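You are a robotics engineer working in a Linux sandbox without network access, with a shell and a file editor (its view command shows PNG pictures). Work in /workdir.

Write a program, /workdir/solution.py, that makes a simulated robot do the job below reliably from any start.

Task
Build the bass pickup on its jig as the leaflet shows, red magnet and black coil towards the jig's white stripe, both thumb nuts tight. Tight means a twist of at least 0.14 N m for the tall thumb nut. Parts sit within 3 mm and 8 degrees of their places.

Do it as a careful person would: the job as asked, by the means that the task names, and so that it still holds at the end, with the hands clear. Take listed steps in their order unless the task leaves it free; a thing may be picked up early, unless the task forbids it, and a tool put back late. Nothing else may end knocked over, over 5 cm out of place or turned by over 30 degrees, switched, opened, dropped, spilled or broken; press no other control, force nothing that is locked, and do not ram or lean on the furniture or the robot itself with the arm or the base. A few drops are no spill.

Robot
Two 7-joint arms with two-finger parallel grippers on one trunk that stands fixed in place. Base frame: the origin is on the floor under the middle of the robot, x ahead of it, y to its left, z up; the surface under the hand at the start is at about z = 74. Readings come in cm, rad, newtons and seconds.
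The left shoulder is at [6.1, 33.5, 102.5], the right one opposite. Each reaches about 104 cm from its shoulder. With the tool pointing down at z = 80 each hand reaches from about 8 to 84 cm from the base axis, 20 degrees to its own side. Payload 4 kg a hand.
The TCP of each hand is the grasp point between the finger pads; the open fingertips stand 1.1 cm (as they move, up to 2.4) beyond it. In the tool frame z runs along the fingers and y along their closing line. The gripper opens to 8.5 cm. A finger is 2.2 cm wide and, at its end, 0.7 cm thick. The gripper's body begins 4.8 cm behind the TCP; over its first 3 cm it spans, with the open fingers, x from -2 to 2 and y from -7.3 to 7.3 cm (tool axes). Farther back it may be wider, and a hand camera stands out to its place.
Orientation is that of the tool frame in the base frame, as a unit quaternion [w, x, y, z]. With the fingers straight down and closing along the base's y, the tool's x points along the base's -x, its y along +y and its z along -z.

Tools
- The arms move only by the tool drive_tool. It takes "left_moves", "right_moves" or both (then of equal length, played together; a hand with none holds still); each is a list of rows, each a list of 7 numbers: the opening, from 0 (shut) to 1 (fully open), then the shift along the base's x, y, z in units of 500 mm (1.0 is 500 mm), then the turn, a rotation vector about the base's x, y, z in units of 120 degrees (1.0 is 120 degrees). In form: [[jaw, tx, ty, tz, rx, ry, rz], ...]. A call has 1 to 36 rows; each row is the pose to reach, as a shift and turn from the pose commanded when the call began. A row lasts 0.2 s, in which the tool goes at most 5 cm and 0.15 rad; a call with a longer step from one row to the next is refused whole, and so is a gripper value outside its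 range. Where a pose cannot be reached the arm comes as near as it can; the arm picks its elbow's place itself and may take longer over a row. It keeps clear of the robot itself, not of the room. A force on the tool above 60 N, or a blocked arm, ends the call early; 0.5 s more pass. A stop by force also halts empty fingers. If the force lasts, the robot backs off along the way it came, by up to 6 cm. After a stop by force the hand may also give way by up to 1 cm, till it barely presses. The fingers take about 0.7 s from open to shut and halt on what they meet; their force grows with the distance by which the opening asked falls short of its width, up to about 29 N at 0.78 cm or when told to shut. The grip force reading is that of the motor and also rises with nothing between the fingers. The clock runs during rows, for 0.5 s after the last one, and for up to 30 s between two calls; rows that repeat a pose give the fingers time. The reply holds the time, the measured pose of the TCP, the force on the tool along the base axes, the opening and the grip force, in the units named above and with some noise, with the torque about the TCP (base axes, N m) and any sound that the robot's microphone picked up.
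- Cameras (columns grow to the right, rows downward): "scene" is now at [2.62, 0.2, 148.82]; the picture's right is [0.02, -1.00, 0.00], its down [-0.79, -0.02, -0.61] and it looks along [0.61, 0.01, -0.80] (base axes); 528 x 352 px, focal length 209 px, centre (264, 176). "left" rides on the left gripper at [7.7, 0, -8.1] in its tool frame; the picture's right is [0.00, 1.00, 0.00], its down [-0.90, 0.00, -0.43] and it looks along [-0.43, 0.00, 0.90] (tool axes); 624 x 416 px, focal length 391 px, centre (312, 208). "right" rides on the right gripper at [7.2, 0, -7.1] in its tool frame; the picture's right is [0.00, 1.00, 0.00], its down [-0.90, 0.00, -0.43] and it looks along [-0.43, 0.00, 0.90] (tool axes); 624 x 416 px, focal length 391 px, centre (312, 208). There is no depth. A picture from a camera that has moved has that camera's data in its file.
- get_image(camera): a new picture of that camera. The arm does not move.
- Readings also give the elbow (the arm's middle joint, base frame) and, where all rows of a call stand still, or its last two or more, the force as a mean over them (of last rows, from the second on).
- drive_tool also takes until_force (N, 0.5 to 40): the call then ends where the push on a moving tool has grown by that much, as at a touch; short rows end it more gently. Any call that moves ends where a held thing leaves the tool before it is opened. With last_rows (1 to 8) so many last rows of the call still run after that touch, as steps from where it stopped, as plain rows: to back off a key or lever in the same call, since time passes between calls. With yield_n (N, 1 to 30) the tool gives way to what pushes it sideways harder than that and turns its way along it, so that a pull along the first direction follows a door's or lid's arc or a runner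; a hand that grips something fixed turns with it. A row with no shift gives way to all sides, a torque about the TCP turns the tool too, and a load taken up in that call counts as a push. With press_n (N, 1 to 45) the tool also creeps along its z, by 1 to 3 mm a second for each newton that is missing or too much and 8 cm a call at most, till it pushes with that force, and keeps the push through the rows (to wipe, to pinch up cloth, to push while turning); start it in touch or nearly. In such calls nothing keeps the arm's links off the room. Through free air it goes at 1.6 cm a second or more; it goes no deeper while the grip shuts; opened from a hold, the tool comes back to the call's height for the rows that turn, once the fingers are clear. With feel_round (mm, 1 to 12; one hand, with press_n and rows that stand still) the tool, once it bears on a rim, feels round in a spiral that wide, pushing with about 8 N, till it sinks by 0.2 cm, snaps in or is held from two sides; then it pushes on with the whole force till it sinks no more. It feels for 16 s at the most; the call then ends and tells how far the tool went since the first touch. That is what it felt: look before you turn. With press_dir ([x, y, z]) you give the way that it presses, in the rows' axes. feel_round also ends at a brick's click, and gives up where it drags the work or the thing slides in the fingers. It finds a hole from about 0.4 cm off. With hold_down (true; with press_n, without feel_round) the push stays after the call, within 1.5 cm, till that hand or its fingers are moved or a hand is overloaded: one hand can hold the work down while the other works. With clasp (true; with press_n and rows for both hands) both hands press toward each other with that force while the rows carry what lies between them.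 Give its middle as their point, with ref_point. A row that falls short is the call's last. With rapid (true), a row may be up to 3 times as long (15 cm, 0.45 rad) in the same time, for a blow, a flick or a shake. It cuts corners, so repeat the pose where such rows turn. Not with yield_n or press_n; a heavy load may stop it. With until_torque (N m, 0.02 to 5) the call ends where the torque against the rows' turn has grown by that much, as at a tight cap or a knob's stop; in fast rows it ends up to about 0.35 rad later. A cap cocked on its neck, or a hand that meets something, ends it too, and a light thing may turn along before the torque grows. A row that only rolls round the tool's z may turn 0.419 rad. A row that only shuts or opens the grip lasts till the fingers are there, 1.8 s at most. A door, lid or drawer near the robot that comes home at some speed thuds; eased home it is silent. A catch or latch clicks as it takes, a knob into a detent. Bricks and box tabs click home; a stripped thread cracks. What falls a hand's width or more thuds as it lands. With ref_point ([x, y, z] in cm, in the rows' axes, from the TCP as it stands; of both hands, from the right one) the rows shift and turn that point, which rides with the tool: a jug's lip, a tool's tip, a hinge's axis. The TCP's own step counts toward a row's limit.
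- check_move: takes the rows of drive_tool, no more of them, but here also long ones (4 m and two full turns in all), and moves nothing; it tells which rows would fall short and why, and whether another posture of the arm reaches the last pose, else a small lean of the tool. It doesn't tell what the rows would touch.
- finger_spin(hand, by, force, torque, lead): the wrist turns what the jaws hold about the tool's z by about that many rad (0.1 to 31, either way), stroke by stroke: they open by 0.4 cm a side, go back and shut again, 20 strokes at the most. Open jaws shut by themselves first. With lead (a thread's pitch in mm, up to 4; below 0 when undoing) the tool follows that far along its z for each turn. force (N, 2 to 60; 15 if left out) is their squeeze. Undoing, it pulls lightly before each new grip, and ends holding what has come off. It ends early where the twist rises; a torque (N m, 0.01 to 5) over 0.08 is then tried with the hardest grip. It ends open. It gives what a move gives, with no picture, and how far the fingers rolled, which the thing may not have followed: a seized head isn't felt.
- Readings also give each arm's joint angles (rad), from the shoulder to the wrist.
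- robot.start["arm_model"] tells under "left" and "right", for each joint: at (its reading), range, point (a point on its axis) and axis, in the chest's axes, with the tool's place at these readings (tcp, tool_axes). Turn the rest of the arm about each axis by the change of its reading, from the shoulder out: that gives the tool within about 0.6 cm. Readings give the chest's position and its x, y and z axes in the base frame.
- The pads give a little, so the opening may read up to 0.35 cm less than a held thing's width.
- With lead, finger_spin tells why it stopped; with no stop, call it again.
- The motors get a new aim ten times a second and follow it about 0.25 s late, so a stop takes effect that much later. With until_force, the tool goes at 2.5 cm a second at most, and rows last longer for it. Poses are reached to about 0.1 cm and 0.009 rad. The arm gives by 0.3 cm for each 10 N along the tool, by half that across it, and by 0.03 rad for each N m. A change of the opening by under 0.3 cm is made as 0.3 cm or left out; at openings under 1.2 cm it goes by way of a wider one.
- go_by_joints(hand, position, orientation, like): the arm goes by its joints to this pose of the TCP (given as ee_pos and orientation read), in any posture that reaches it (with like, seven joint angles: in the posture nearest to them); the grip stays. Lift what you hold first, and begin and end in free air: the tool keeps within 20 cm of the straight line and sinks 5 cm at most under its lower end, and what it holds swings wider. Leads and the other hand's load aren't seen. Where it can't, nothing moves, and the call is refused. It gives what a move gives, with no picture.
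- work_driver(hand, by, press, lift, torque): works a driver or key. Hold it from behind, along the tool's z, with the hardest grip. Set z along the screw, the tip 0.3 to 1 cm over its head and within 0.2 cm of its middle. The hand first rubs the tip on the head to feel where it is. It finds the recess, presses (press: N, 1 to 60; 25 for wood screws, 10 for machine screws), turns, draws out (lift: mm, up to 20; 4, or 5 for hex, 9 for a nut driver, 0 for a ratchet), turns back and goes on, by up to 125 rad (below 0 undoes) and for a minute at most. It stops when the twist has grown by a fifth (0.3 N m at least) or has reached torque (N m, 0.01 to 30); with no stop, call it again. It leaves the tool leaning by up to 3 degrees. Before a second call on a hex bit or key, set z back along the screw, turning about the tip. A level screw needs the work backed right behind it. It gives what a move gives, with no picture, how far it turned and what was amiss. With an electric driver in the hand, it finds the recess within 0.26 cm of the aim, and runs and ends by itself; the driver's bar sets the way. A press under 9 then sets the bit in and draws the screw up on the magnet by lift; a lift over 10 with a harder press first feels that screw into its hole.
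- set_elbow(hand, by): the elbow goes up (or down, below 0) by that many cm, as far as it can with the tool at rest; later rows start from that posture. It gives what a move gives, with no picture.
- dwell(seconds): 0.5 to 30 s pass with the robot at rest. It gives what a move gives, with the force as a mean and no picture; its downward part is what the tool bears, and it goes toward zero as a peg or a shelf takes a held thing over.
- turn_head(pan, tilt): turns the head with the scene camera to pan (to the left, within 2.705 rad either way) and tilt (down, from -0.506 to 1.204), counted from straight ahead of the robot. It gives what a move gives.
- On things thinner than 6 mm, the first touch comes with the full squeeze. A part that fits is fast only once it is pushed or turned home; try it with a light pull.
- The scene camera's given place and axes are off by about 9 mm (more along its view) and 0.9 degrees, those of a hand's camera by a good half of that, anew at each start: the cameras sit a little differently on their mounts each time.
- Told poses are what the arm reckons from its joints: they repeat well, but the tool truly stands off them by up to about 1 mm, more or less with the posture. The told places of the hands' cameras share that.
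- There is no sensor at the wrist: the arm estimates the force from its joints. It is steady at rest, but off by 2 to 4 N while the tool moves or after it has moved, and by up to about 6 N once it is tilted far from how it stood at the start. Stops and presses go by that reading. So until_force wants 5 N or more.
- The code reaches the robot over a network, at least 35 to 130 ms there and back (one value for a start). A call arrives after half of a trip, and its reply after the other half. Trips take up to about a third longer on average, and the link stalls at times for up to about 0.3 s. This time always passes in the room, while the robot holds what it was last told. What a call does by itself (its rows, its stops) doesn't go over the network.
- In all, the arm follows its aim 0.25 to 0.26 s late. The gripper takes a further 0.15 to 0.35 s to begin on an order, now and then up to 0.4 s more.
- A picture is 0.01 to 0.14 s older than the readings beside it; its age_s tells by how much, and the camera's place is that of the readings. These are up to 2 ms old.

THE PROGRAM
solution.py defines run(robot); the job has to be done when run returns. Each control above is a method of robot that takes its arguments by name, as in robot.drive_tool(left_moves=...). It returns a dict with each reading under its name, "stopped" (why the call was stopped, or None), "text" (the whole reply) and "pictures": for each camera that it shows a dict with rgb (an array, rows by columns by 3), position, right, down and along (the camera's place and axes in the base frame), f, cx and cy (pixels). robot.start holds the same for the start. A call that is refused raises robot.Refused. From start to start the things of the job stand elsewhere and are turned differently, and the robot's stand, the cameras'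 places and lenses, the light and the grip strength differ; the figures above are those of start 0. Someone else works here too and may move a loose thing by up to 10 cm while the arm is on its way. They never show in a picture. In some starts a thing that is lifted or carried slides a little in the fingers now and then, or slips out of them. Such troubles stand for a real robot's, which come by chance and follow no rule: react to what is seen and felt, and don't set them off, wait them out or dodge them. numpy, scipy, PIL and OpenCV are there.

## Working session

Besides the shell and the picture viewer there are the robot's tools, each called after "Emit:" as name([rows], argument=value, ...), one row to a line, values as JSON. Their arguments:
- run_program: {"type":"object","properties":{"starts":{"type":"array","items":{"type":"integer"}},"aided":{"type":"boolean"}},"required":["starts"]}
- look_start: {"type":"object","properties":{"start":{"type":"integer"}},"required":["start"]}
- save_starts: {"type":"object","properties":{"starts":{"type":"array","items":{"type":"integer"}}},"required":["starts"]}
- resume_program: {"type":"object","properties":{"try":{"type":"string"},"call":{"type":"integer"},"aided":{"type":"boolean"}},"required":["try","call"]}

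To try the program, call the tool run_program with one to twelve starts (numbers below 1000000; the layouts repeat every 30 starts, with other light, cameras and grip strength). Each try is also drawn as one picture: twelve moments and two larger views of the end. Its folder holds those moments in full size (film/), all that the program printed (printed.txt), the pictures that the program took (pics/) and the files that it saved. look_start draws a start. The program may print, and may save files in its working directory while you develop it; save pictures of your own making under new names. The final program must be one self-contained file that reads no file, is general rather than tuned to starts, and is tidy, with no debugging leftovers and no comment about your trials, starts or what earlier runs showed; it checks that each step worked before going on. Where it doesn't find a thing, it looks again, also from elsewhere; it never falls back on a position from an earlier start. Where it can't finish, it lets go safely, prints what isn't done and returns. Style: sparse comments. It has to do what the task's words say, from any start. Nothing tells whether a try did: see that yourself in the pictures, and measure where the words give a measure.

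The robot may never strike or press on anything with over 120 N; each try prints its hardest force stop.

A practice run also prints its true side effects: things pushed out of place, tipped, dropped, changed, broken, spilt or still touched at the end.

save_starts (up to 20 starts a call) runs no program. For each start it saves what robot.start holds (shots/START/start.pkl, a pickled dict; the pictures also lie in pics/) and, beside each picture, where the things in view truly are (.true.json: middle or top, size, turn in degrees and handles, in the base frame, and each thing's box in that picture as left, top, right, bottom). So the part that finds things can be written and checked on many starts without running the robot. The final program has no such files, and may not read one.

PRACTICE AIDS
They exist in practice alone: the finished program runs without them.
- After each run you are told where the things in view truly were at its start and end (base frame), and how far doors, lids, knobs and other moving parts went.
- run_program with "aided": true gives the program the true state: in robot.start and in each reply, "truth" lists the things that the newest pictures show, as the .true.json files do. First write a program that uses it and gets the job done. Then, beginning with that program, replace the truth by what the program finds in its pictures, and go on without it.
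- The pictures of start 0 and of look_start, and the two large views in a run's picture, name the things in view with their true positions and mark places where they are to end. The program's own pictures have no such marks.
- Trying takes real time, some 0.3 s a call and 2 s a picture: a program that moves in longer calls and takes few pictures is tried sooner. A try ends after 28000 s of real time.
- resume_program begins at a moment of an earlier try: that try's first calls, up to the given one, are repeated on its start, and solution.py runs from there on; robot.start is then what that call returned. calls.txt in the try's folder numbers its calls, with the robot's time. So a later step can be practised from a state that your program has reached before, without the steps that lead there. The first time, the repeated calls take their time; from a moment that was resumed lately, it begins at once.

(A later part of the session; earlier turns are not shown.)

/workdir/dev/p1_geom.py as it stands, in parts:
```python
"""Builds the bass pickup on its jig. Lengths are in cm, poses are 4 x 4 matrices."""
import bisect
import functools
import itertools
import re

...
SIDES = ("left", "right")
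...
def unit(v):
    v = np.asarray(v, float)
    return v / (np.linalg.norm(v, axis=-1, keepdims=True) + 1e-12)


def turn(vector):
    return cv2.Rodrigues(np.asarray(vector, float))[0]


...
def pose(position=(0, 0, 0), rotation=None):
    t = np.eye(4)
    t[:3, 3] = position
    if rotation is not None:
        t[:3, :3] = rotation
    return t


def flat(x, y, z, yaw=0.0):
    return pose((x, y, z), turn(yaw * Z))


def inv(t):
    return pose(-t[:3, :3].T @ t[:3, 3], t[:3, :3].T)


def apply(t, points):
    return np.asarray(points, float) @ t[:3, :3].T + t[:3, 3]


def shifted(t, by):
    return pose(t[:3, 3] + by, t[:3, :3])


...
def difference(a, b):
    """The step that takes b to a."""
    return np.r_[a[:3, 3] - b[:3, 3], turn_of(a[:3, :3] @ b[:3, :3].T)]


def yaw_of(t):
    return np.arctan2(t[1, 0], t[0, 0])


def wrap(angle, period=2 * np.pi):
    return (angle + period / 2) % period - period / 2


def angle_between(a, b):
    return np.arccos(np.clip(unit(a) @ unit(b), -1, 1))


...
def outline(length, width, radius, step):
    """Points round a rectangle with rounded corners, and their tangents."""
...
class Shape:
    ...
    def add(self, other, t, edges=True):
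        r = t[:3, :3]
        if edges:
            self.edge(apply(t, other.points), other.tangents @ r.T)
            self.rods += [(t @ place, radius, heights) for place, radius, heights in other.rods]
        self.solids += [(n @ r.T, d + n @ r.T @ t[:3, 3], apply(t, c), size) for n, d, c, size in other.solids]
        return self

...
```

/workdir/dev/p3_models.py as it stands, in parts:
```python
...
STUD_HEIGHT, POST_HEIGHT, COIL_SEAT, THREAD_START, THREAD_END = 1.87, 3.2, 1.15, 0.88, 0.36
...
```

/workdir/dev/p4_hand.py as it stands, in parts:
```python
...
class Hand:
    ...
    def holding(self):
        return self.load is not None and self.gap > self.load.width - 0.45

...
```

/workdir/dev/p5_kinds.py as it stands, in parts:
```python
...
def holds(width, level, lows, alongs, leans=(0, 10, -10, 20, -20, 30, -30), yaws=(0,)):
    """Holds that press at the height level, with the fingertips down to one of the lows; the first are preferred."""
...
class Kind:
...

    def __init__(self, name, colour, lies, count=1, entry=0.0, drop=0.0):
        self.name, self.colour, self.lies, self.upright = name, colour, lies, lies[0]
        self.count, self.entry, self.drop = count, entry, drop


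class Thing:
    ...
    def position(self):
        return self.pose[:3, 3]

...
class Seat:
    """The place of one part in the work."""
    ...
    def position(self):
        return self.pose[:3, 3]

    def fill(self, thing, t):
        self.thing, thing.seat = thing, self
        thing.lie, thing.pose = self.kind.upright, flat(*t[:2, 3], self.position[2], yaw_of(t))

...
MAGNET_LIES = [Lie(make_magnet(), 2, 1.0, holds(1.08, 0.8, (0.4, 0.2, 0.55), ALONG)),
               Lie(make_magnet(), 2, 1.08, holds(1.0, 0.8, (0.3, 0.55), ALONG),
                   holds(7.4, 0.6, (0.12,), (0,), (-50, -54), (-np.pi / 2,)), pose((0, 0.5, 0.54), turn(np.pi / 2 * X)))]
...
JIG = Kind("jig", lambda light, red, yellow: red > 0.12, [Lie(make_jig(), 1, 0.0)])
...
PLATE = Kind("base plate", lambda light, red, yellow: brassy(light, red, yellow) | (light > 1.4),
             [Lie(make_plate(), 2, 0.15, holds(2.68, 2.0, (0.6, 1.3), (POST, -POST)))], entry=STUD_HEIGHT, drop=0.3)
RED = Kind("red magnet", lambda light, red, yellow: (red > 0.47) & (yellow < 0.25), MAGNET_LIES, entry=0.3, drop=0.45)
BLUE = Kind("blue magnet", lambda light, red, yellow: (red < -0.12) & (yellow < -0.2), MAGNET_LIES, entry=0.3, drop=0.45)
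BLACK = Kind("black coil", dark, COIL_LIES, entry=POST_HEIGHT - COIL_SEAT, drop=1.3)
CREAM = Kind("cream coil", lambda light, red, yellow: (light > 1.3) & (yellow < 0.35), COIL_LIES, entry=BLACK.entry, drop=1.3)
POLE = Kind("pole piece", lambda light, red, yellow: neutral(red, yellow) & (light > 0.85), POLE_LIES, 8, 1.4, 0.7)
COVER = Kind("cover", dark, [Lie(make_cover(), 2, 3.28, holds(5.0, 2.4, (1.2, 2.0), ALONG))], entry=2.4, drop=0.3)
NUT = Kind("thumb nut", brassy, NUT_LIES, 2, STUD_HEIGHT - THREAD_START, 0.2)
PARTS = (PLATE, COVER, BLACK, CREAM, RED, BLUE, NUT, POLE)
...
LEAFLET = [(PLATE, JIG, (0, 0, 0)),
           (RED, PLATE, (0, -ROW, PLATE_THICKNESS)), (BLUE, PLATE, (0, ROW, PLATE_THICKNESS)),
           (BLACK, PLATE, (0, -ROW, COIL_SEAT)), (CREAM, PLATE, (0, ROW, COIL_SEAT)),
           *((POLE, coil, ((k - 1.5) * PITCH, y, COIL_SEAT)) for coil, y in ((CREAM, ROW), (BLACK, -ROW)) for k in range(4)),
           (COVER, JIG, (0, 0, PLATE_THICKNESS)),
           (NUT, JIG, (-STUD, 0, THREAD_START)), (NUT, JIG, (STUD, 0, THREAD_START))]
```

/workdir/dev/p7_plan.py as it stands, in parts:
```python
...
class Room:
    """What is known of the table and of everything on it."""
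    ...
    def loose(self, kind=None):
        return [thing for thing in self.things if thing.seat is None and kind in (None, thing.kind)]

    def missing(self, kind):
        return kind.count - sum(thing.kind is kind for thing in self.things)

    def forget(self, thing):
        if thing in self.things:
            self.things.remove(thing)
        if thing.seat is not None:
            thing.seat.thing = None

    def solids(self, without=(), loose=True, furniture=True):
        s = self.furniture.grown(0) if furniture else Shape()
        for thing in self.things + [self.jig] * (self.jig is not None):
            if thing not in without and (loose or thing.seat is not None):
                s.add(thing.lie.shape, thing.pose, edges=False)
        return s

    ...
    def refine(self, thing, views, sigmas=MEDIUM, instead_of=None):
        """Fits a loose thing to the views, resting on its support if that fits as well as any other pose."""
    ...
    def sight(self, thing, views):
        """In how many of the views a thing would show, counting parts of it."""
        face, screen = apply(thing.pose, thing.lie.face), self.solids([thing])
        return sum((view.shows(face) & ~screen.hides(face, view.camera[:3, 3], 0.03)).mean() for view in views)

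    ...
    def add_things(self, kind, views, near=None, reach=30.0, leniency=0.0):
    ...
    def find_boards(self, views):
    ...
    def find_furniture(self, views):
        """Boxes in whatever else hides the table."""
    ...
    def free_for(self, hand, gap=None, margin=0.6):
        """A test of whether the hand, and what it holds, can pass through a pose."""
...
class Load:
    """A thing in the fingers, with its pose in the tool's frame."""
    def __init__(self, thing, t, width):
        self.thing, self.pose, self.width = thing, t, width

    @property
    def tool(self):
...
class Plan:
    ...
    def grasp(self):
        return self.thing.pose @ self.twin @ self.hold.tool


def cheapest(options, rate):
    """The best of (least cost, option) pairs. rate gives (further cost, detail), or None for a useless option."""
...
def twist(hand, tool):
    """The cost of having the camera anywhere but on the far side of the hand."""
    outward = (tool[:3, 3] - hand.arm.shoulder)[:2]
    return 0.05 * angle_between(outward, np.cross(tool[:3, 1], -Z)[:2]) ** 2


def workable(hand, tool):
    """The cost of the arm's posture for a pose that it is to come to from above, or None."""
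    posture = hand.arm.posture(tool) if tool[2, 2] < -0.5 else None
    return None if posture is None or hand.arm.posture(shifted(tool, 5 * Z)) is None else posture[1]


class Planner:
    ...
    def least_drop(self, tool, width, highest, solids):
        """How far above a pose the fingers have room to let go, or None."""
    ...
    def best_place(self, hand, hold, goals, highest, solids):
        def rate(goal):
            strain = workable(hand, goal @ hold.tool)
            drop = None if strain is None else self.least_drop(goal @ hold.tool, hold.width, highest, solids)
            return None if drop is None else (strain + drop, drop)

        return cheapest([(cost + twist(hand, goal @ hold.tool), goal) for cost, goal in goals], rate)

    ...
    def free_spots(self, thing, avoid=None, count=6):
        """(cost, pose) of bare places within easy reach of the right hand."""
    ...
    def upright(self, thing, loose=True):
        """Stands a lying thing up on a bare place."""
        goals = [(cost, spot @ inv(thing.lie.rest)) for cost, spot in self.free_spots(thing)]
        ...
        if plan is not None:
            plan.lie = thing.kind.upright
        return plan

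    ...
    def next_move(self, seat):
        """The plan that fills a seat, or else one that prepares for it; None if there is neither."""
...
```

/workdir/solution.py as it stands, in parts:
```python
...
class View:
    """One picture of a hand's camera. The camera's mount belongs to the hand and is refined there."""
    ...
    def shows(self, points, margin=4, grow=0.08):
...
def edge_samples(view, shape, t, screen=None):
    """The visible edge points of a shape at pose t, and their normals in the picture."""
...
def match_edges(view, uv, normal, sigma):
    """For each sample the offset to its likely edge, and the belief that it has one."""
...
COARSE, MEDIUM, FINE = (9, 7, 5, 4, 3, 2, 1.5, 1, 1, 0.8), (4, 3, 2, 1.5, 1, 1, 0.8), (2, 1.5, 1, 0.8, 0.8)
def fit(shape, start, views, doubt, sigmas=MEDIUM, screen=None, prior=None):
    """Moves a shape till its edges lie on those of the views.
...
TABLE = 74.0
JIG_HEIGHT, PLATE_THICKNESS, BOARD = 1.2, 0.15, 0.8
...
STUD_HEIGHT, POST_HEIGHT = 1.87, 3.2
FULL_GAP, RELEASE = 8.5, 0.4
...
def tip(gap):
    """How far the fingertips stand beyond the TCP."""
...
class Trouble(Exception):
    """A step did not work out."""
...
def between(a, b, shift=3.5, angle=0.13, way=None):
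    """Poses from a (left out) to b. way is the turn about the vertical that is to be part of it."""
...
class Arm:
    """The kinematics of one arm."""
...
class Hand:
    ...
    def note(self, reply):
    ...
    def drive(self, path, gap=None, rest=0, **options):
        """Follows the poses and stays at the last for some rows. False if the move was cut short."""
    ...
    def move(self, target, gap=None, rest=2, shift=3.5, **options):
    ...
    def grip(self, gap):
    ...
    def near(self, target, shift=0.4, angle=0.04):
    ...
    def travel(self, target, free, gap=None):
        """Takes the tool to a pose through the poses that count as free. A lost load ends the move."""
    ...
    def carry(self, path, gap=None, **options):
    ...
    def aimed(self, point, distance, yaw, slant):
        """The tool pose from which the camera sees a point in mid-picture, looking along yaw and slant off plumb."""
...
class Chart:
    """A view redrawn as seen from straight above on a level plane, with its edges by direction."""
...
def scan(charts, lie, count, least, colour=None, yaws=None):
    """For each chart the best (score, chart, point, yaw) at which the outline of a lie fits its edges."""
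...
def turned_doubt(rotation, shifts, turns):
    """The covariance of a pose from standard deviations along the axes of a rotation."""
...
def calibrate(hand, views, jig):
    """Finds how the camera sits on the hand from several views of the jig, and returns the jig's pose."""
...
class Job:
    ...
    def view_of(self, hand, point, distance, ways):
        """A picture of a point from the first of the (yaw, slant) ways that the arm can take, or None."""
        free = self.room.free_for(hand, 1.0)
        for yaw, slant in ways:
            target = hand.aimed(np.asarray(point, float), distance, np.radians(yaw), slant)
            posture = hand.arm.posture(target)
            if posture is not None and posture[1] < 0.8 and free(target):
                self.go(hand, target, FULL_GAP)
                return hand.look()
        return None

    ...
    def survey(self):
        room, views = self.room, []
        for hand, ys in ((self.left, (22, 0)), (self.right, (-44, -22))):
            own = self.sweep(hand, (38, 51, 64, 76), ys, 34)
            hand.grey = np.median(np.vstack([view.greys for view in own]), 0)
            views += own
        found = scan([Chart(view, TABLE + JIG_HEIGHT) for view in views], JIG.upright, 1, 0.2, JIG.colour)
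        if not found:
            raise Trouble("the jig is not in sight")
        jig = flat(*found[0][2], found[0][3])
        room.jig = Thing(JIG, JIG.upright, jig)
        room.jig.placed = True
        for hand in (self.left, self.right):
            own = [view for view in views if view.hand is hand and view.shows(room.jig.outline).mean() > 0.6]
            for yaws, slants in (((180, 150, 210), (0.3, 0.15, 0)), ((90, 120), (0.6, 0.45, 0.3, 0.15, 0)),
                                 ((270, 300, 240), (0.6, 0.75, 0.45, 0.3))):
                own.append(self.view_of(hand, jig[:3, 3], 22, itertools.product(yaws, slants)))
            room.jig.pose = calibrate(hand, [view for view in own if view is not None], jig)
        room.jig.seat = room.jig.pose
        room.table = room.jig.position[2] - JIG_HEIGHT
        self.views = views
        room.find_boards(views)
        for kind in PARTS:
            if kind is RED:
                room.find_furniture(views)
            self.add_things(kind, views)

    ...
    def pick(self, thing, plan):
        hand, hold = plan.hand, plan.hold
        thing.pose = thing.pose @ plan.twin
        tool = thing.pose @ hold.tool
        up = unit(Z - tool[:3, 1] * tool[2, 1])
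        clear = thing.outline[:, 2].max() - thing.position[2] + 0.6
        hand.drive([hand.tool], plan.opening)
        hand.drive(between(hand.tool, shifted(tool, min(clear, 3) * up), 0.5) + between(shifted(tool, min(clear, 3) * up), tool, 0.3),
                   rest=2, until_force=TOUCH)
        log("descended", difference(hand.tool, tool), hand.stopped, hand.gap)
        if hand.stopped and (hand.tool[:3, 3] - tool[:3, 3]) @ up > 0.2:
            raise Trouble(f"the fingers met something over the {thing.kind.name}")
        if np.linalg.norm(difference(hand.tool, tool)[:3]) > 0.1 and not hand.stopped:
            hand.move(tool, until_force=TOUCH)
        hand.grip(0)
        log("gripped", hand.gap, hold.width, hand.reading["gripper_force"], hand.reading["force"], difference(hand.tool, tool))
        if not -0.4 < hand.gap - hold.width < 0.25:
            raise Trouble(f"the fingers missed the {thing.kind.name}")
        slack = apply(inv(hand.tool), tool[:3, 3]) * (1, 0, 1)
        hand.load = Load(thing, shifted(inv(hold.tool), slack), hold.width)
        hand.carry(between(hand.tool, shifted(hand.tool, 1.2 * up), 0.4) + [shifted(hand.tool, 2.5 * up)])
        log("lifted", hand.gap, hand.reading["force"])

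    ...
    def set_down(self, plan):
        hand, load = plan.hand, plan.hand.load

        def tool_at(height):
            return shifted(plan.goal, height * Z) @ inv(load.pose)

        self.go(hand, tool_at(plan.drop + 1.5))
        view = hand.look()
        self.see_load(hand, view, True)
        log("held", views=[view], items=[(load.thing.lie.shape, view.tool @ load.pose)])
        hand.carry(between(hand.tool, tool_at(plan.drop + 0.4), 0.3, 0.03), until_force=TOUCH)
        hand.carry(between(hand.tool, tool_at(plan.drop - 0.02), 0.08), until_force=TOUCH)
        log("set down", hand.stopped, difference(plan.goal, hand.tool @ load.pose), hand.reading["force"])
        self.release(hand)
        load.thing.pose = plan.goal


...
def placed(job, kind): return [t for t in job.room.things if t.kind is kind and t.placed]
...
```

```bash
cd /workdir; cat > dev/p8_job.py <<'EOF'


# ---------------------------------------------------------------- the job

TOUCH = 6.5
TIGHT, TWIST = 0.14, 0.25


class Job:
    def __init__(self, robot):
        self.robot = robot
        self.hands = self.left, self.right = [Hand(robot, side) for side in SIDES]
        self.room = Room()
        self.planner = Planner(self.room, self.hands)
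        self.out = list(self.hands)
        self.seats, self.tight = [], set()
        self.doubts, self.last_seen = [], {}

    def park(self, hand):
        if hand in self.out:
            hand.travel(upright((30, 38 * hand.sign, TABLE + 26), np.pi), self.room.free_for(hand, FULL_GAP), FULL_GAP)
            self.out.remove(hand)

    def go(self, hand, target, gap=None):
        self.park(self.left if hand is self.right else self.right)
        self.out = [hand]
        hand.travel(target, self.room.free_for(hand, gap), gap)

    # ------------------------------------------------------------ looking

    def view_of(self, hand, point, distance, ways):
        """A picture of a point from the first of the (yaw, slant) ways that the arm can take, or None."""
        free = self.room.free_for(hand, FULL_GAP, 1.5)
        for yaw, slant in ways:
            target = hand.aimed(np.asarray(point, float), distance, np.radians(yaw), slant)
            posture = hand.arm.posture(target)
            if posture is not None and posture[1] < 0.8 and free(target):
                try:
                    self.go(hand, target, FULL_GAP)
                except Trouble as trouble:
                    log("no view", trouble)
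                    continue
                return hand.look()
        return None

    def views_round(self, point, distance, count=3):
        """Pictures of a point from different sides."""
        views = []
        for hand in sorted(self.hands, key=lambda hand: hand not in self.out):
            inward = np.degrees(np.arctan2(*(hand.arm.shoulder - point)[1::-1]))
            for yaws, slants in (((65, 45, 90), (0.45, 0.25, 0)), ((-65, -45, -90), (0.45, 0.25, 0)), ((0, 25, -25), (0.1, -0.2, -0.45))):
                if len(views) < count:
                    view = self.view_of(hand, point, distance, [(inward + yaw, slant) for slant in slants for yaw in yaws])
                    views += [view] * (view is not None)
            if len(views) >= 2:
                break
        return views

    def sweep(self, hand, places, distance, yaw=180):
        ways = [(yaw, 0), (yaw, -0.2), (yaw - 30, 0), (yaw + 30, 0), (180, -0.45)]
        views = [self.view_of(hand, (x, y, self.room.table), distance, ways) for x, y in places]
        return [view for view in views if view is not None]

    def survey(self, shift):
        """Finds the jig, how the cameras sit, and all that lies on the table."""
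        room, views = self.room, []
        for hand, ys in ((self.left, (22, 0)), (self.right, (-44, -22))):
            places = [(x + shift, y - shift) for y, way in zip(ys, (1, -1)) for x in (38, 51, 64, 76)[::way]]
            own = self.sweep(hand, places, 34)
            hand.grey = np.median(np.vstack([view.greys for view in own]), 0)
            views += own
        found = scan([Chart(view, TABLE + JIG_HEIGHT) for view in views], JIG.upright, 1, 0.2, JIG.colour)
        if not found:
            raise Trouble("the jig is not in sight")
        jig = flat(*found[0][2], found[0][3])
        room.jig = Thing(JIG, JIG.upright, jig)
        for hand in self.hands:
            own = [view for view in views if view.hand is hand and view.shows(room.jig.outline).mean() > 0.6]
            for yaws, slants in (((180, 150, 210), (0.3, 0.15, 0)), ((90, 120), (0.6, 0.45, 0.3, 0.15, 0)),
                                 ((270, 300, 240), (0.6, 0.75, 0.45, 0.3))):
                own.append(self.view_of(hand, jig[:3, 3], 22 + abs(shift), itertools.product(yaws, slants)))
            room.jig.pose = calibrate(hand, [view for view in own if view is not None], jig)
        room.table = room.jig.position[2] - JIG_HEIGHT
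        seats = {JIG: Seat(JIG, None, room.jig.pose)}
        seats[JIG].fill(room.jig, room.jig.pose)
        for kind, base, place in LEAFLET:
            seats[kind] = Seat(kind, seats[base], room.jig.pose @ pose(place))
            self.seats.append(seats[kind])
        room.find_boards(views)
        for kind in PARTS:
            if kind is RED:
                room.find_furniture(views)
            room.add_things(kind, views)
        log("surveyed", room.jig.position, survey=(self, views))

    def look_again(self, point):
        """Brings what is known of the things round a point up to date."""
        room = self.room
        point = np.array([*point[:2], room.table + 1])
        views = self.views_round(point, 27)
        for thing in list(room.things):
            if room.sight(thing, views) < 1.5:
                continue
            if thing.seat is None:
                if room.refine(thing, views).score < (0.25 if thing.lie.rolls else 0.35):
                    log("gone", thing.kind.name, thing.score, thing.position)
                    self.lose(thing)
            elif not self.sits(thing.seat, views)[0] and not self.check(thing.seat):
                self.lose(thing)
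        waiting = [seat for seat in self.seats if seat.thing is None]
        for seat in waiting:
            if seat.kind is waiting[0].kind and room.missing(seat.kind) and self.sits(seat, views)[1].score > 0.3:
                self.check(seat)
        for kind in PARTS:
            room.add_things(kind, views, point, 20)
        log("looked again", point, [room.missing(kind) for kind in PARTS], views=views, items=[(thing.lie.shape, thing.pose) for thing in room.loose()])

    def lose(self, thing, where=None):
        self.room.forget(thing)
        self.last_seen[thing.kind] = thing.position if where is None else where

    def search(self, kind, round_number):
        """Goes over the whole table for a missing part, from where it was last seen, closer each round."""
        room = self.room
        start = self.last_seen.get(kind, room.jig.position)[:2]
        shift, yaw = ((0, 180), (5, 225), (-4, 135))[round_number % 3]
        places = sorted(itertools.product(np.arange(31, 90, 11) + shift, np.arange(-62, 32, 15) - shift),
                        key=lambda place: np.linalg.norm(place - start))
        views = []
        while places and not room.loose(kind):
            hand = self.left if places[0][1] > 0 else self.right
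            batch = sorted([place for place in places if (place[1] > 0) == (hand is self.left)][:6])
            places = [place for place in places if place not in batch]
            views = views[-6:] + self.sweep(hand, batch, 28 - 2 * min(round_number, 2), yaw)
            room.add_things(kind, views, leniency=0.04 * min(round_number + 1, 3))

    def sits(self, seat, views):
        """Whether the views show a seat's part in its place, and the fit."""
        room, lie = self.room, seat.kind.upright
        start = seat.pose if seat.thing is None else seat.thing.pose
        turns = (0.03, 0.03, 0.03) if lie.radius > 3 else (0.01, 0.01, 0.001)
        result = fit(lie.shape, start, views, (0.12, 0.12, 0.25, *turns), MEDIUM, room.solids([seat.thing], furniture=False))
        off = difference(result.pose, seat.pose)
        tilt = angle_between(result.pose[:3, 2], Z)
        skew = abs(wrap(yaw_of(result.pose) - yaw_of(seat.pose), np.pi)) * (lie.radius > 3)
        log("sits", seat.kind.name, result.score, result.seen, off[:3], tilt, skew)
        return result.score > 0.42 and np.linalg.norm(off[:2]) < 0.25 and abs(off[2]) < 0.2 and max(tilt, skew) < 0.05, result

    def views_over(self, hand, tool, *steps):
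        """Pictures from over a tool pose, for each (rise, step aside, gap) for which there is room."""
        way = tool[:3, 1] * np.sign(tool[:3, 1] @ (hand.arm.shoulder - tool[:3, 3]))
        views = []
        for rise, aside, gap in steps:
            free = self.room.free_for(hand, gap)
            for extra, offset in itertools.product((0, 1.5, 3, -1.5), (aside, -aside, aside / 2)):
                target = shifted(tool, (rise + extra) * Z + offset * way)
                if free(target) and hand.arm.posture(target) is not None:
                    self.go(hand, target, gap)
                    views.append(hand.look())
                    break
        return views

    def check(self, seat, hand=None):
        """Makes sure that a seat's part is home, by eye and in doubt by pressing on it, and notes it as placed."""
        views = self.views_over(hand, hand.tool, (0, 0, FULL_GAP), (3, 6, FULL_GAP)) if hand else []
        if len(views) < 2:
            views += self.views_round(seat.position, 20, 2)
        home, result = self.sits(seat, views)
        log("check", home, views=views, items=[(seat.kind.upright.shape, result.pose, self.room.solids([seat.thing]))], truth=seat)
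        if not home and result.score > 0.2 and np.linalg.norm((result.pose[:3, 3] - seat.position)[:2]) < 0.3 and seat.kind is not PLATE:
            home = abs(self.press(seat)) < 0.17 and angle_between(result.pose[:3, 2], Z) < 0.2
        if home:
            thing = seat.thing or Thing(seat.kind, seat.kind.upright, seat.pose)
            self.room.things += [thing] * (thing not in self.room.things)
            seat.fill(thing, result.pose)
        return home

    def inspect(self, plan):
        """Looks at a thing from close by. False if it does not lie quite as was thought."""
        thing, hand = plan.thing, plan.hand
        before, lie = thing.pose, thing.lie
        views = self.views_over(hand, plan.grasp, (8, 6, FULL_GAP), (3.5, 0, plan.opening))
        if not views or np.linalg.norm((hand.tool[:3, 3] - plan.grasp[:3, 3])[:2]) > 0.6:
            raise Trouble(f"there is no room over the {thing.kind.name}")
        rivals = [self.room.refine(Thing(thing.kind, other, thing.pose), views, COARSE, thing)
                  for other in thing.kind.lies if other is lie or lie in MAGNET_LIES]
        best = max(rivals, key=lambda rival: rival.score)
        thing.lie, thing.pose, thing.score = best.lie, best.pose, best.score
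        last = fit(thing.lie.shape, thing.pose, views[-1:], np.ones(6), (), self.room.solids([thing])).score
        log("inspect", thing.kind.name, [r.score for r in rivals], last, difference(thing.pose, before), views=views, items=[(thing.lie.shape, thing.pose)], truth=thing)
        if min(last, thing.score) < (0.25 if lie.rolls else 0.33):
            thing.pose = before
            self.room.phantoms.append(thing)
            self.lose(thing)
            raise Trouble(f"the {thing.kind.name} is not where it was seen")
        moved = difference(thing.pose, before)
        return thing.lie is lie and np.linalg.norm(moved[:3]) < 0.5 and np.linalg.norm(moved[3:]) < 0.12

    # ------------------------------------------------------------ handling

    def pick(self, plan):
        thing, hand, hold, tool = plan.thing, plan.hand, plan.hold, plan.grasp
        up = unit(Z - tool[:3, 1] * tool[2, 1])
        over = shifted(tool, min(thing.outline[:, 2].max() - thing.position[2] + 0.6, 3) * up)
        hand.drive(between(hand.tool, over, 0.5) + between(over, tool, 0.3), rest=2, until_force=TOUCH)
        log("descended", difference(hand.tool, tool), bool(hand.stopped), hand.gap)
        if hand.stopped and (hand.tool[:3, 3] - tool[:3, 3]) @ up > 0.2:
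            raise Trouble(f"the fingers met something over the {thing.kind.name}")
        if np.linalg.norm(difference(hand.tool, tool)[:3]) > 0.1 and not hand.stopped:
            hand.move(tool, until_force=TOUCH)
        hand.grip(0)
        log("gripped", hand.gap, hold.width, hand.reading["gripper_force"], hand.reading["force"])
        if not -0.4 < hand.gap - hold.width < 0.25:
            hand.grip(plan.opening)
            raise Trouble(f"the fingers missed the {thing.kind.name}")
        thing.pose = thing.pose @ plan.twin
        slack = apply(inv(hand.tool), tool[:3, 3]) * (1, 0, 1)
        hand.load = Load(thing, shifted(inv(hold.tool), slack), hold.width)
        hand.carry(between(hand.tool, shifted(hand.tool, 1.2 * up), 0.4) + [shifted(hand.tool, 2.0 * up)])

    @staticmethod
    def see_load(hand, view, wide):
        """Finds how the load sits in the fingers, in which it may have slid."""
        load = hand.load
        shifts, turns = ((0.25, 0.06, 0.15), (0.012, 0.08, 0.012)) if wide else ((0.12, 0.05, 0.08), (0.008, 0.04, 0.008))
        doubt, held = turned_doubt(view.tool, shifts, turns), view.tool @ load.pose
        best = fit(load.thing.lie.shape, held, [view], doubt, COARSE if wide else MEDIUM)
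        pads = view.tool @ pose((tip(load.width) - 0.5) * Z)
        slides = [pose(d * axis) for d in (-0.7, 0.7) for axis in (X, Z)] + [pose(rotation=turn(a * Y)) for a in (-0.4, -0.2, 0.2, 0.4)]
        for slide in slides if wide or best.score < load.score - 0.1 else ():
            other = fit(load.thing.lie.shape, pads @ slide @ inv(pads) @ held, [view], doubt, COARSE)
            if other.score > best.score + 0.04 and other.seen > 0.7 * best.seen:
                best = other
        log("load", best.score, best.seen, difference(inv(view.tool) @ best.pose, load.pose))
        load.pose, load.score = inv(view.tool) @ best.pose, best.score
        if best.score < 0.3:
            log("askew", views=[view], items=[(load.thing.lie.shape, best.pose)])
            raise Trouble(f"the {load.thing.kind.name} sits askew in the fingers")

    def see_base(self, hand, view, base):
        """How the thing that takes the load stands off its own seat, as this view shows it."""
        screen = self.room.solids([base, hand.load.thing], furniture=False)
        screen.add(hand.load.thing.lie.shape, view.tool @ hand.load.pose, edges=False)
        result = fit(base.lie.shape, base.pose, [view], (0.15, 0.15, 0.03, 0.002, 0.002, 0.01), MEDIUM, screen)
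        seat = base.seat.pose
        t = flat(*result.pose[:3, 3], yaw_of(seat) + wrap(yaw_of(result.pose) - yaw_of(seat), np.pi))
        log("base", result.score, result.seen, difference(t, seat), views=[view], items=[(hand.load.thing.lie.shape, view.tool @ hand.load.pose, None), (base.lie.shape, result.pose, screen)])
        return t @ inv(seat)

    def align(self, plan):
        """Brings the load just over its seat, by what one picture shows of both, and returns the goal."""
        hand, load, kind = plan.hand, plan.hand.load, plan.thing.kind
        height = kind.entry + 1.2 + 0.08 * kind.upright.radius
        self.go(hand, shifted(plan.goal, height * Z) @ load.tool)
        for k in range(4):
            view = hand.look()
            self.see_load(hand, view, k == 0)
            goal = self.see_base(hand, view, plan.seat.base.thing) @ plan.goal
            error = difference(shifted(goal, height * Z), view.tool @ load.pose)
            log("error", error)
            if k and np.linalg.norm(error[:2]) < 0.07 and np.linalg.norm(error[3:]) * kind.upright.radius < 0.08:
                break
            level, height = shifted(goal, height * Z) @ load.tool, kind.entry + 0.3
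            hand.carry(between(hand.tool, level, 0.3, 0.03) + between(level, shifted(goal, height * Z) @ load.tool, 0.3), until_force=TOUCH)
        return goal

    def insert(self, plan):
        hand, load, kind = plan.hand, plan.hand.load, plan.thing.kind

        def height():
            return (hand.tool @ load.pose)[2, 3] - goal[2, 3]

        for _ in range(3):
            goal = self.align(plan)
            drop = self.planner.least_drop(goal @ load.tool, load.width, kind.drop, self.room.solids([load.thing]))
            drop = plan.drop if drop is None else drop
            for feelings in range(3):
                hand.carry(between(hand.tool, shifted(goal, (drop or -0.15) * Z) @ load.tool, 0.1), until_force=TOUCH)
                log("descent", bool(hand.stopped), height(), drop, difference(goal, hand.tool @ load.pose)[[0, 1, 3, 4, 5]], hand.reading["force"])
                before = height()
                if before < max(drop + 0.2, kind.falls_home):
                    return
                if feelings == 2:
                    break
                hand.carry([hand.tool], press_n=8, feel_round=3, press_dir=[0, 0, -1])
                log("felt", hand.stopped, height(), difference(goal, hand.tool @ load.pose)[[0, 1, 3, 4, 5]])
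                if height() > before - 0.12:
                    break
                goal = shifted(goal, ((hand.tool @ load.pose)[:3, 3] - goal[:3, 3]) * (1, 1, 0))
            hand.carry(between(hand.tool, shifted(hand.tool, (kind.entry + 1 - height()) * Z), 0.3))
        raise Trouble(f"the {kind.name} does not go into its place")

    @staticmethod
    def release(hand):
        load, hand.load = hand.load, None
        hand.drive([hand.tool], load.width + RELEASE, rest=2)
        hand.drive(between(hand.tool, shifted(hand.tool, 2.5 * Z), 0.5) + [shifted(hand.tool, 4 * Z)], rest=1)

    def set_down(self, hand, goal, drop, look=True):
        """Puts the load on the table. False if it met something on the way down."""
        load = hand.load
        self.go(hand, shifted(goal, (drop + 1.5) * Z) @ load.tool)
        if look:
            view = hand.look()
            self.see_load(hand, view, True)
            log("held", views=[view], items=[(load.thing.lie.shape, view.tool @ load.pose)])
        level = shifted(goal, (drop + 1.5) * Z) @ load.tool
        hand.carry(between(hand.tool, level, 0.3, 0.03) + between(level, shifted(level, -1.1 * Z), 0.3), until_force=TOUCH)
        if not hand.stopped:
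            hand.carry(between(hand.tool, shifted(goal, (drop - 0.03) * Z) @ load.tool, 0.08), until_force=TOUCH)
        height = (hand.tool @ load.pose)[2, 3] - goal[2, 3]
        log("set down", bool(hand.stopped), difference(goal, hand.tool @ load.pose), hand.reading["force"])
        load.thing.pose = goal
        self.release(hand)
        return height < drop + 0.4

    def reach_for(self, seat, hold, height):
        """A hand, and its pose, for a hold on a seated part that stands so much above its seat."""
        place = seat.pose if seat.thing is None else seat.thing.pose
        options = [(twist(hand, tool) + 0.6 * (hand is self.left), (hand, tool)) for hand in self.hands
                   for tool in (shifted(place @ twin @ hold, height * Z) for twin in seat.kind.upright.twins[::3] + [flat(0, 0, 0, np.pi)])]
        best = cheapest(options, lambda option: (strain := workable(*option)) is not None and (strain, None) or None)
        if best is None:
            raise Trouble(f"no hand reaches the {seat.kind.name}")
        return best[1]

    def press(self, seat):
        """Presses a part home with shut fingers, and returns how far its top then stands above where it should."""
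        hand, tool = self.reach_for(seat, upright((0, 0, seat.kind.upright.top + tip(0)), 0), 0)
        self.go(hand, shifted(tool, 4.5 * Z), 0)
        hand.drive(between(hand.tool, shifted(tool, 1.5 * Z), 0.4) + between(shifted(tool, 1.5 * Z), shifted(tool, -0.6 * Z), 0.1),
                   until_force=10)
        height = hand.tool[2, 3] - tool[2, 3]
        log("pressed", seat.kind.name, height, bool(hand.stopped), hand.reading["force"])
        hand.move(shifted(hand.tool, 4 * Z), shift=1.0)
        return height

    def carry_out(self, plan):
        thing, hand = plan.thing, plan.hand
        log("PLAN", thing.kind.name, thing.position, "seat" if plan.seat else "turn" if plan.lie is not thing.lie else "aside", hand.side, plan.cost, np.degrees(plan.hold.lean), plan.opening, plan.drop, state=self)
        self.doubts = [thing.position]
        if not self.inspect(plan):
            return
        self.pick(plan)
        if plan.seat is None:
            self.doubts.append(plan.goal[:3, 3])
            gently = self.set_down(hand, plan.goal, plan.drop)
            if plan.lie is not thing.lie:
                thing.pose, thing.lie = thing.pose @ thing.lie.rest, plan.lie
            if not gently:
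                raise Trouble(f"the {thing.kind.name} met something as it was put down")
            return
        self.doubts = [plan.seat.position]
        self.insert(plan)
        plan.seat.fill(thing, plan.goal)
        self.release(hand)
        if not self.check(plan.seat, hand):
            self.lose(thing)
            raise Trouble(f"the {thing.kind.name} is not home")

    def empty_hand(self, hand):
        """Puts down what a hand still holds, or notes where it lost it, and backs off."""
        load = hand.load
        for attempt in range(3):
            if not hand.holding():
                break
            place = self.planner.best_place(hand, load, self.planner.free_spots(load.thing)[8 * attempt:] + [(9.0, load.thing.pose)],
                                            0.8, self.room.solids([load.thing]))
            with contextlib.suppress(Trouble):
                if place is not None:
                    self.set_down(hand, place[1], place[2], look=False)
                    self.doubts.append(load.thing.position)
                    return
        if hand.holding():
            hand.carry(between(hand.tool, shifted(hand.tool, (self.room.table - hand.tool[2, 3]) * Z), 0.3), until_force=TOUCH)
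        if load is not None:
            self.doubts = [(hand.tool @ load.pose)[:3, 3]]
            self.lose(load.thing, self.doubts[0])
            self.release(hand) if hand.holding() else None
            hand.load = None
        hand.move(shifted(hand.tool, 4 * Z), shift=0.8)

    def recover(self, trouble):
        print(f"{trouble}; looking again")
        for hand in self.out:
            self.empty_hand(hand)
        doubts, self.doubts = self.doubts, []
        for point in doubts:
            self.look_again(point)

    def fill_seats(self):
        searches = collections.Counter()
        while seat := next((seat for seat in self.seats if seat.thing is None), None):
            seat.tries += 1
            if seat.tries > 16:
                raise Trouble(f"the {seat.kind.name} could not be put in its place")
            try:
                plan = self.planner.next_move(seat)
                if plan is not None:
                    self.carry_out(plan)
                elif self.room.loose(seat.kind):
                    self.doubts = [self.room.loose(seat.kind)[0].position]
                    self.room.phantoms.append(self.room.loose(seat.kind)[0])
                    self.lose(self.room.loose(seat.kind)[0])
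                    raise Trouble(f"there is no way to take the {seat.kind.name}")
                elif searches[seat] < 3:
                    self.search(seat.kind, searches[seat])
                    searches[seat] += 1
                else:
                    seat.tries = 99
            except Trouble as trouble:
                with contextlib.suppress(Trouble):
                    self.recover(trouble)

    def tighten(self, seat):
        """Runs a nut down its stud till the wrist feels the twist asked for."""
        lie, run = NUT.upright, THREAD_START - THREAD_END
        done = run if seat in self.tight else 0.0
        self.tight.discard(seat)
        for _ in range(8):
            hand, tool = self.reach_for(seat, lie.holds[0].tool, -min(done, run))
            if not hand.near(tool, 0.6, 4):
                self.go(hand, shifted(tool, 2.5 * Z), lie.holds[0].width + 1.6)
            else:
                tool = pose(tool[:3, 3], upright((0, 0, 0), yaw_of(hand.tool) + np.pi)[:3, :3])
            hand.move(tool, shift=0.3, until_force=TOUCH)
            hand.move(tool, shift=0.3, until_force=TOUCH)
            reply = self.robot.finger_spin(hand=hand.side, by=20, force=15, torque=TWIST, lead=0.8)
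            hand.note(reply)
            hand.jaw = hand.gap / FULL_GAP
            done += 0.08 * reply["fingers rolled"] / (2 * np.pi)
            log("spun", reply["fingers rolled"], hand.stopped, done, difference(hand.tool, tool), hand.text[hand.text.index("strokes"):])
            slipping = re.search(r"at about ([\d.]+) N m", hand.stopped or "")
            if "torque asked" in (hand.stopped or "") or slipping and float(slipping[1]) > 1.3 * TIGHT:
                self.tight.add(seat)
                break
        hand.move(shifted(hand.tool, 4 * Z), shift=0.5)
        log("tightened", seat in self.tight, truth=seat, views=[hand.look()])

    def build(self):
        for shift in (0, -4, 4):
            try:
                self.survey(shift)
                break
            except Trouble as trouble:
                print(f"{trouble}; looking again")
                self.room.jig = None
        else:
            raise Trouble("the jig was not found")
        self.fill_seats()
        for seat in self.seats[-2:] + self.seats[-2:-1]:
            self.tighten(seat)


def run(robot):
    job = Job(robot)
    try:
        job.build()
    except (Trouble, robot.Refused) as trouble:
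        print(f"Stopped: {trouble}")
    for hand in list(job.out):
        with contextlib.suppress(Trouble, robot.Refused):
            if hand.load is not None:
                job.empty_hand(hand)
            job.park(hand)
    undone = [f"{seat.kind.name} not in place" for seat in job.seats if seat.thing is None]
    undone += ["thumb nut not tight" for seat in job.seats[-2:] if seat not in job.tight]
    print("Not done: " + ", ".join(undone or ["the whole job"]) if undone or not job.seats else "The pickup is built.")
EOF
python3 - <<'EOF'
def sub(fn, a, b):
    s=open(fn).read(); assert s.count(a)==1,(fn,a,s.count(a)); open(fn,'w').write(s.replace(a,b))
sub('/workdir/dev/p1_geom.py','import bisect\n','import bisect\nimport collections\nimport contextlib\n')
sub('/workdir/dev/p7_plan.py','        self.thing, self.pose, self.width = thing, t, width\n','        self.thing, self.pose, self.width = thing, t, width\n        self.score = 1.0\n')
sub('/workdir/dev/p5_kinds.py','count=1, entry=0.0, drop=0.0):','count=1, entry=0.0, drop=0.0, falls_home=0.0):')
sub('/workdir/dev/p5_kinds.py','self.count, self.entry, self.drop = count, entry, drop','self.count, self.entry, self.drop, self.falls_home = count, entry, drop, falls_home')
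sub('/workdir/dev/p5_kinds.py','entry=STUD_HEIGHT, drop=0.3)','entry=STUD_HEIGHT, drop=0.3, falls_home=0.6)')
sub('/workdir/dev/p5_kinds.py','entry=POST_HEIGHT - COIL_SEAT, drop=1.3)','entry=POST_HEIGHT - COIL_SEAT, drop=1.3, falls_home=1.2)')
sub('/workdir/dev/p5_kinds.py','entry=BLACK.entry, drop=1.3)','entry=BLACK.entry, drop=1.3, falls_home=1.2)')
sub('/workdir/dev/p5_kinds.py','POLE_LIES, 8, 1.4, 0.7)','POLE_LIES, 8, 1.4, 0.7, 0.8)')
sub('/workdir/dev/p5_kinds.py','entry=2.4, drop=0.3)','entry=2.4, drop=0.3, falls_home=0.55)')
sub('/workdir/dev/p5_kinds.py','STUD_HEIGHT - THREAD_START, 0.2)','STUD_HEIGHT - THREAD_START, 0.2, 0.3)')
EOF
cat > dev/harness.py <<'EOF'


import pickle, os, time, json
np.set_printoptions(precision=2, suppress=True, linewidth=200)
DEV = dict(calls=0, n=0, truth={}, t0=time.time(), file=None)
_print = print


def print(*a, **k):
    if DEV['file'] is None: DEV['file'] = open('log.txt', 'w')
    _print(*a, file=DEV['file'], flush=True)
    if not k.get('hide'): _print('c%d' % DEV['calls'], *a, flush=True)


def overlay(view, items, scale=2):
    im = cv2.resize(view.rgb, None, fx=scale, fy=scale, interpolation=cv2.INTER_CUBIC)
    for item in items:
        p, uv, n, _ = edge_samples(view, item[0], item[1], item[2] if len(item) > 2 else None)
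        if len(p) == 0: continue
        off, bel, best = match_edges(view, uv, n, 1.0)
        for u, b in zip(uv, best):
            cv2.circle(im, tuple(int(round(((x + 0.5) * scale - 0.5) * 16)) for x in u), 16, (0, 255, 0) if b > 0.3 else (255, 0, 255), -1, cv2.LINE_AA, 4)
    return im


def pack(v): return dict(side=v.hand.side, png=cv2.imencode('.png', v.rgb)[1], tool=v.tool, gap=v.gap, told=v.hand.told_turn)


def log(*words, views=(), items=(), quiet=False, truth=None, state=None, survey=None):
    if quiet or DEV.get('mute'): return
    def f(w):
        if isinstance(w, (float, np.floating)): return '%.2f' % w
        if isinstance(w, (list, tuple)): return '[' + ' '.join(f(x) for x in w) + ']'
        if isinstance(w, np.ndarray) and w.size == 6: return '[%.2f %.2f %.2f|%.3f %.3f %.3f]' % tuple(w)
        return str(w)
    tag = ''
    if truth is not None:
        tag += ' T' + f([(t['centre'], t['yaw'], t['tilt']) for t in DEV['truth'] if truth.kind.name.split()[-1] in t['name'] and truth.kind.name.split()[0] in t['name'] and 'board' not in t['name'] and np.linalg.norm(np.array(t['centre'][:2]) - truth.position[:2]) < (1.2 if truth.kind is POLE else 4)])
    for v in views:
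        DEV['n'] += 1; tag += ' <o%03d=c%d>' % (DEV['n'], getattr(v, 'call', 0))
        cv2.imwrite('o%03d.jpg' % DEV['n'], overlay(v, items)[:, :, ::-1], [cv2.IMWRITE_JPEG_QUALITY, 85])
    print('c%d' % DEV['calls'], *map(f, words), tag, hide=True)
    if state is not None: save_state(state)
    if survey is not None:
        job, vs = survey
        pickle.dump(dict(views=[pack(v) for v in vs], mounts={h.side: h.mount for h in job.hands}, jig=job.room.jig.pose), open('survey2.pkl', 'wb'))
        save_state(job)


_look = Hand.look
def look(self):
    v = _look(self); v.call = DEV['calls']
    os.makedirs('views', exist_ok=True)
    d = pack(v); d.update(mount=self.mount, grey=self.grey, truth=DEV['truth'], f=v.f, centre=v.centre)
    pickle.dump(d, open('views/%d.pkl' % v.call, 'wb'))
    return v
Hand.look = look


def instrument(robot):
    for name in ('drive_tool', 'get_image', 'go_by_joints', 'finger_spin', 'dwell', 'check_move', 'set_elbow', 'turn_head'):
        def wrap_call(fn, name):
            def call(**k):
                DEV['calls'] += 1
                r = fn(**k)
                if name == 'get_image': DEV['truth'] = r.get('truth', [])
                if 'sound' in r.get('text', '') or 'microphone' in r.get('text', ''): log('SOUND', [l for l in r['text'].split('\n') if 'sound' in l or 'microphone' in l])
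                return r
            return call
        setattr(robot, name, wrap_call(getattr(robot, name), name))


def save_state(job):
    room = job.room
    def th(t): return dict(kind=PARTS.index(t.kind), lie=t.kind.lies.index(t.lie), pose=t.pose, seat=job.seats.index(t.seat) if t.seat else None, score=t.score)
    st = dict(calls=DEV['calls'], table=room.table, boards=room.boards.solids, furn=room.furniture.solids, jig=room.jig.pose,
              things=[th(t) for t in room.things], out=[h.side for h in job.out],
              hands=[dict({k: getattr(h, k) for k in ('reading', 'told_turn', 'nominal', 'mount', 'jaw', 'grey')}, arm=h.arm.__dict__) for h in job.hands])
    os.makedirs('states', exist_ok=True)
    pickle.dump(st, open('states/%d.pkl' % DEV['calls'], 'wb'))


def load_state(robot, path):
    st = pickle.load(open(path, 'rb'))
    job = Job.__new__(Job); job.robot = robot; room = job.room = Room()
    job.seats, job.tight, job.doubts, job.last_seen = [], set(), [], {}
    DEV['calls'] = st['calls']
    room.table = st['table']; room.boards.solids = st['boards']; room.furniture.solids = st['furn']
    room.jig = Thing(JIG, JIG.upright, st['jig'])
    seats = {JIG: Seat(JIG, None, room.jig.pose)}; seats[JIG].fill(room.jig, room.jig.pose)
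    for kind, base, place in LEAFLET:
        seats[kind] = Seat(kind, seats[base], room.jig.pose @ pose(place)); job.seats.append(seats[kind])
    for t in st['things']:
        k = PARTS[t['kind']]; x = Thing(k, k.lies[t['lie']], t['pose'], t['score']); room.things.append(x)
        if t['seat'] is not None: job.seats[t['seat']].fill(x, t['pose'])
    job.hands = []
    for side, d in zip(SIDES, st['hands']):
        h = Hand.__new__(Hand); h.robot = robot; h.side = side; h.sign = 1 if side == 'left' else -1
        h.__dict__.update({k: v for k, v in d.items() if k != 'arm'})
        h.arm = Arm.__new__(Arm); h.arm.__dict__.update(d['arm']); h.note({}); h.load = None
        job.hands.append(h)
    job.left, job.right = job.hands
    job.out = [h for h in job.hands if h.side in st['out']]
    job.planner = Planner(room, job.hands)
    return job


def load_view(job, path):
    d = pickle.load(open(path, 'rb')); h = job.hands[SIDES.index(d['side'])]
    v = View(h, dict(rgb=cv2.imdecode(d['png'], 1), f=d['f'], cx=d['centre'][0] + .5, cy=d['centre'][1] + .5), d['tool'], d['gap']); v.truth = d['truth']
    return v


_run = run
def run(robot):
    instrument(robot)
    _run(robot)
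    print('real time %d s, cpu %d s' % (time.time() - DEV['t0'], time.process_time()))
EOF
dev/build.sh harness.py
cat > /tmp/p.py <<'EOF'
import sys; sys.path.insert(0,'/workdir'); import os; os.chdir('/tmp')
from solution import *
DEV['mute']=True
cal=pickle.load(open('/tmp/cal.pkl','rb'))
class R: pass
def simulate(job,name):
    out=[]; room=job.room
    for seat in job.seats:
        for k in range(6):
            if seat.thing or not room.loose(seat.kind): break
            t0=time.time(); p=job.planner.next_move(seat); dt=time.time()-t0
            if p is None:
                th=room.loose(seat.kind)[0]; out.append('**NONE %s %s t%.0f'%(seat.kind.name,th.position,dt)); seat.fill(th,seat.pose); break
            th=p.thing; what='' if p.seat else 'TURN' if p.lie is not th.lie else 'ASIDE'
            if what or p.cost>1.6 or dt>3: out.append('%s %s %s c%.1f l%.0f d%.1f t%.0f'%(th.kind.name[:4],what,p.hand.side[0],p.cost,np.degrees(p.hold.lean),p.drop,dt))
            if p.seat: seat.fill(th,p.goal)
            else:
                th.pose=p.goal
                if p.lie is not th.lie: th.pose,th.lie=th.pose@th.lie.rest,p.lie
    print(name,'; '.join(out))
def old(n):
    r=R(); r.start=pickle.load(open(f'/workdir/shots/{n}/start.pkl','rb'))
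    job=Job(r); room=job.room; room.jig=Thing(JIG,JIG.upright,cal[n,'jig'])
    seats = {JIG: Seat(JIG, None, room.jig.pose)}; seats[JIG].fill(room.jig, room.jig.pose)
    for kind, base, place in LEAFLET:
        seats[kind] = Seat(kind, seats[base], room.jig.pose @ pose(place)); job.seats.append(seats[kind])
    d=pickle.load(open(f'/tmp/room{n}.pkl','rb')); room.boards.solids=d['boards']; room.furniture.solids=d['furn']
    room.things=[Thing(PARTS[k],PARTS[k].lies[l if k not in (4,5) or (n,k)==(1,4) else 0],p) for k,l,p in d['things']]
    return job
if __name__=='__main__':
  for a in sys.argv[1:]:
    simulate(old(int(a)) if a.isdigit() else load_state(None,a),a)
EOF
(python3 /tmp/p.py 0 1 2 3 5 & python3 /tmp/p.py 6 9 11 14 15; wait) 2>&1 | tail -40
```

```text
Still running in the background as job /tmp/bash_jobs.1000/3a757a0bff42 (pid 3368).
```

```bash
cat /tmp/bash_jobs.1000/3a757a0bff42/stdout; ps aux | grep p.py | head; which py-spy
```

```text
agent     3513  0.0  0.0   4320  2668 ?        S    03:20   0:00 grep p.pywhich: no py-spy in (/usr/local/sbin:/usr/local/bin:/usr/sbin:/usr/bin:/sbin:/bin)
```

```bash
kill -INT 3382; sleep 2; cat /tmp/bash_jobs.1000/3a757a0bff42/stdout | cut -c1-700
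```

```text
(no output)
```

```bash
sleep 3; ps aux | grep p.py | head -3; kill 3382; sleep 2; cat /tmp/bash_jobs.1000/3a757a0bff42/stdout | cut -c1-700
```

```text
agent     3552  0.0  0.0   4320  2652 ?        S    03:20   0:00 grep p.py
c0 6 crea  r c1.1 l0 d1.0 t3; **NONE pole piece [ 56.35 -29.8   73.71] t8; thum TURN r c1.1 l-38 d0.0 t0; **NONE thumb nut [ 80.89 -31.78  74.47] t3
c0 9 crea  r c1.9 l-10 d1.0 t8; pole TURN r c1.3 l-48 d0.0 t0; thum TURN r c1.2 l-38 d0.0 t1; thum TURN l c1.6 l-44 d0.0 t0
c0 0 **NONE red magnet [75.33 29.39 74.57] t12; **NONE black coil [ 72.42 -10.26  73.98] t24; crea  r c2.2 l-10 d1.0 t4; thum TURN l c1.4 l-44 d0.0 t0; **NONE thumb nut [ 87.56 -27.41  74.  ] t2
c0 11 red   l c2.3 l-30 d0.0 t0; crea  r c1.2 l0 d1.0 t4; thum TURN r c1.0 l-44 d0.0 t0; **NONE thumb nut [ 83.71 -37.33  74.  ] t4
c0 14 **NONE blue magnet [77.43 -6.56 73.81] t21; **NONE black coil [ 83.94 -19.73  73.73] t0; **NONE cream coil [ 74.21 -17.43  73.95] t21; pole TURN l c2.2 l-48 d0.0 t1; pole ASIDE r c2.5 l-10 d0.0 t8; pole TURN r c0.7 l-52 d0.0 t0; thum ASIDE r c1.2 l0 d0.0 t1; thum TURN r c1.0 l-44 d0.0 t0; **NONE thumb nut [ 80.31 -37.26  73.97] t4
c0 15 thum ASIDE r c1.7 l0 d0.0 t3; thum TURN r c0.4 l-44 d0.0 t0; thum TURN r c3.0 l-38 d0.0 t0
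c0 1 red  ASIDE l c3.0 l10 d0.0 t12; red  ASIDE r c1.5 l0 d0.0 t12; red  ASIDE r c1.5 l0 d0.0 t12; red  ASIDE r c1.5 l0 d0.0 t12; red  ASIDE r c1.5 l0 d0.0 t11; red  ASIDE r c1.5 l0 d0.0 t10; crea  r c1.4 l0 d1.0 t7; pole  r c0.1 l0 d0.0 t31; pole  r c0.1 l0 d0.0 t28; pole  r c0.1 l0 d0.0 t30; pole  r c0.1 l0 d0.0 t30; pole  r c0.5 l0 d0.4 t30; pole  r c1.5 l20 d0.1 t32; **NONE pole piece [38.62 -0.23 73.98] t120; thum TURN l c1.2 l-44 d0.0 t1; **NONE thumb nut [69.7   3.68 74.02] t12
c0 2 crea  r c2.3 l-10 d1.0 t9; thum TURN r c1.1 l-44 d0.0 t0; thum TURN r c1.6 l-38 d0.0 t0
c0 3 base  l c2.9 l-30 d0.0 t0; crea  r c1.7 l0 d1.0 t5; pole  r c0.5 l0 d0.4 t4; pole  r c0.6 l0 d0.4 t3; thum TURN r c1.5 l-44 d0.0 t0; thum ASIDE r c1.3 l0 d0.0 t3; thum TURN r c0.4 l-44 d0.0 t0
```

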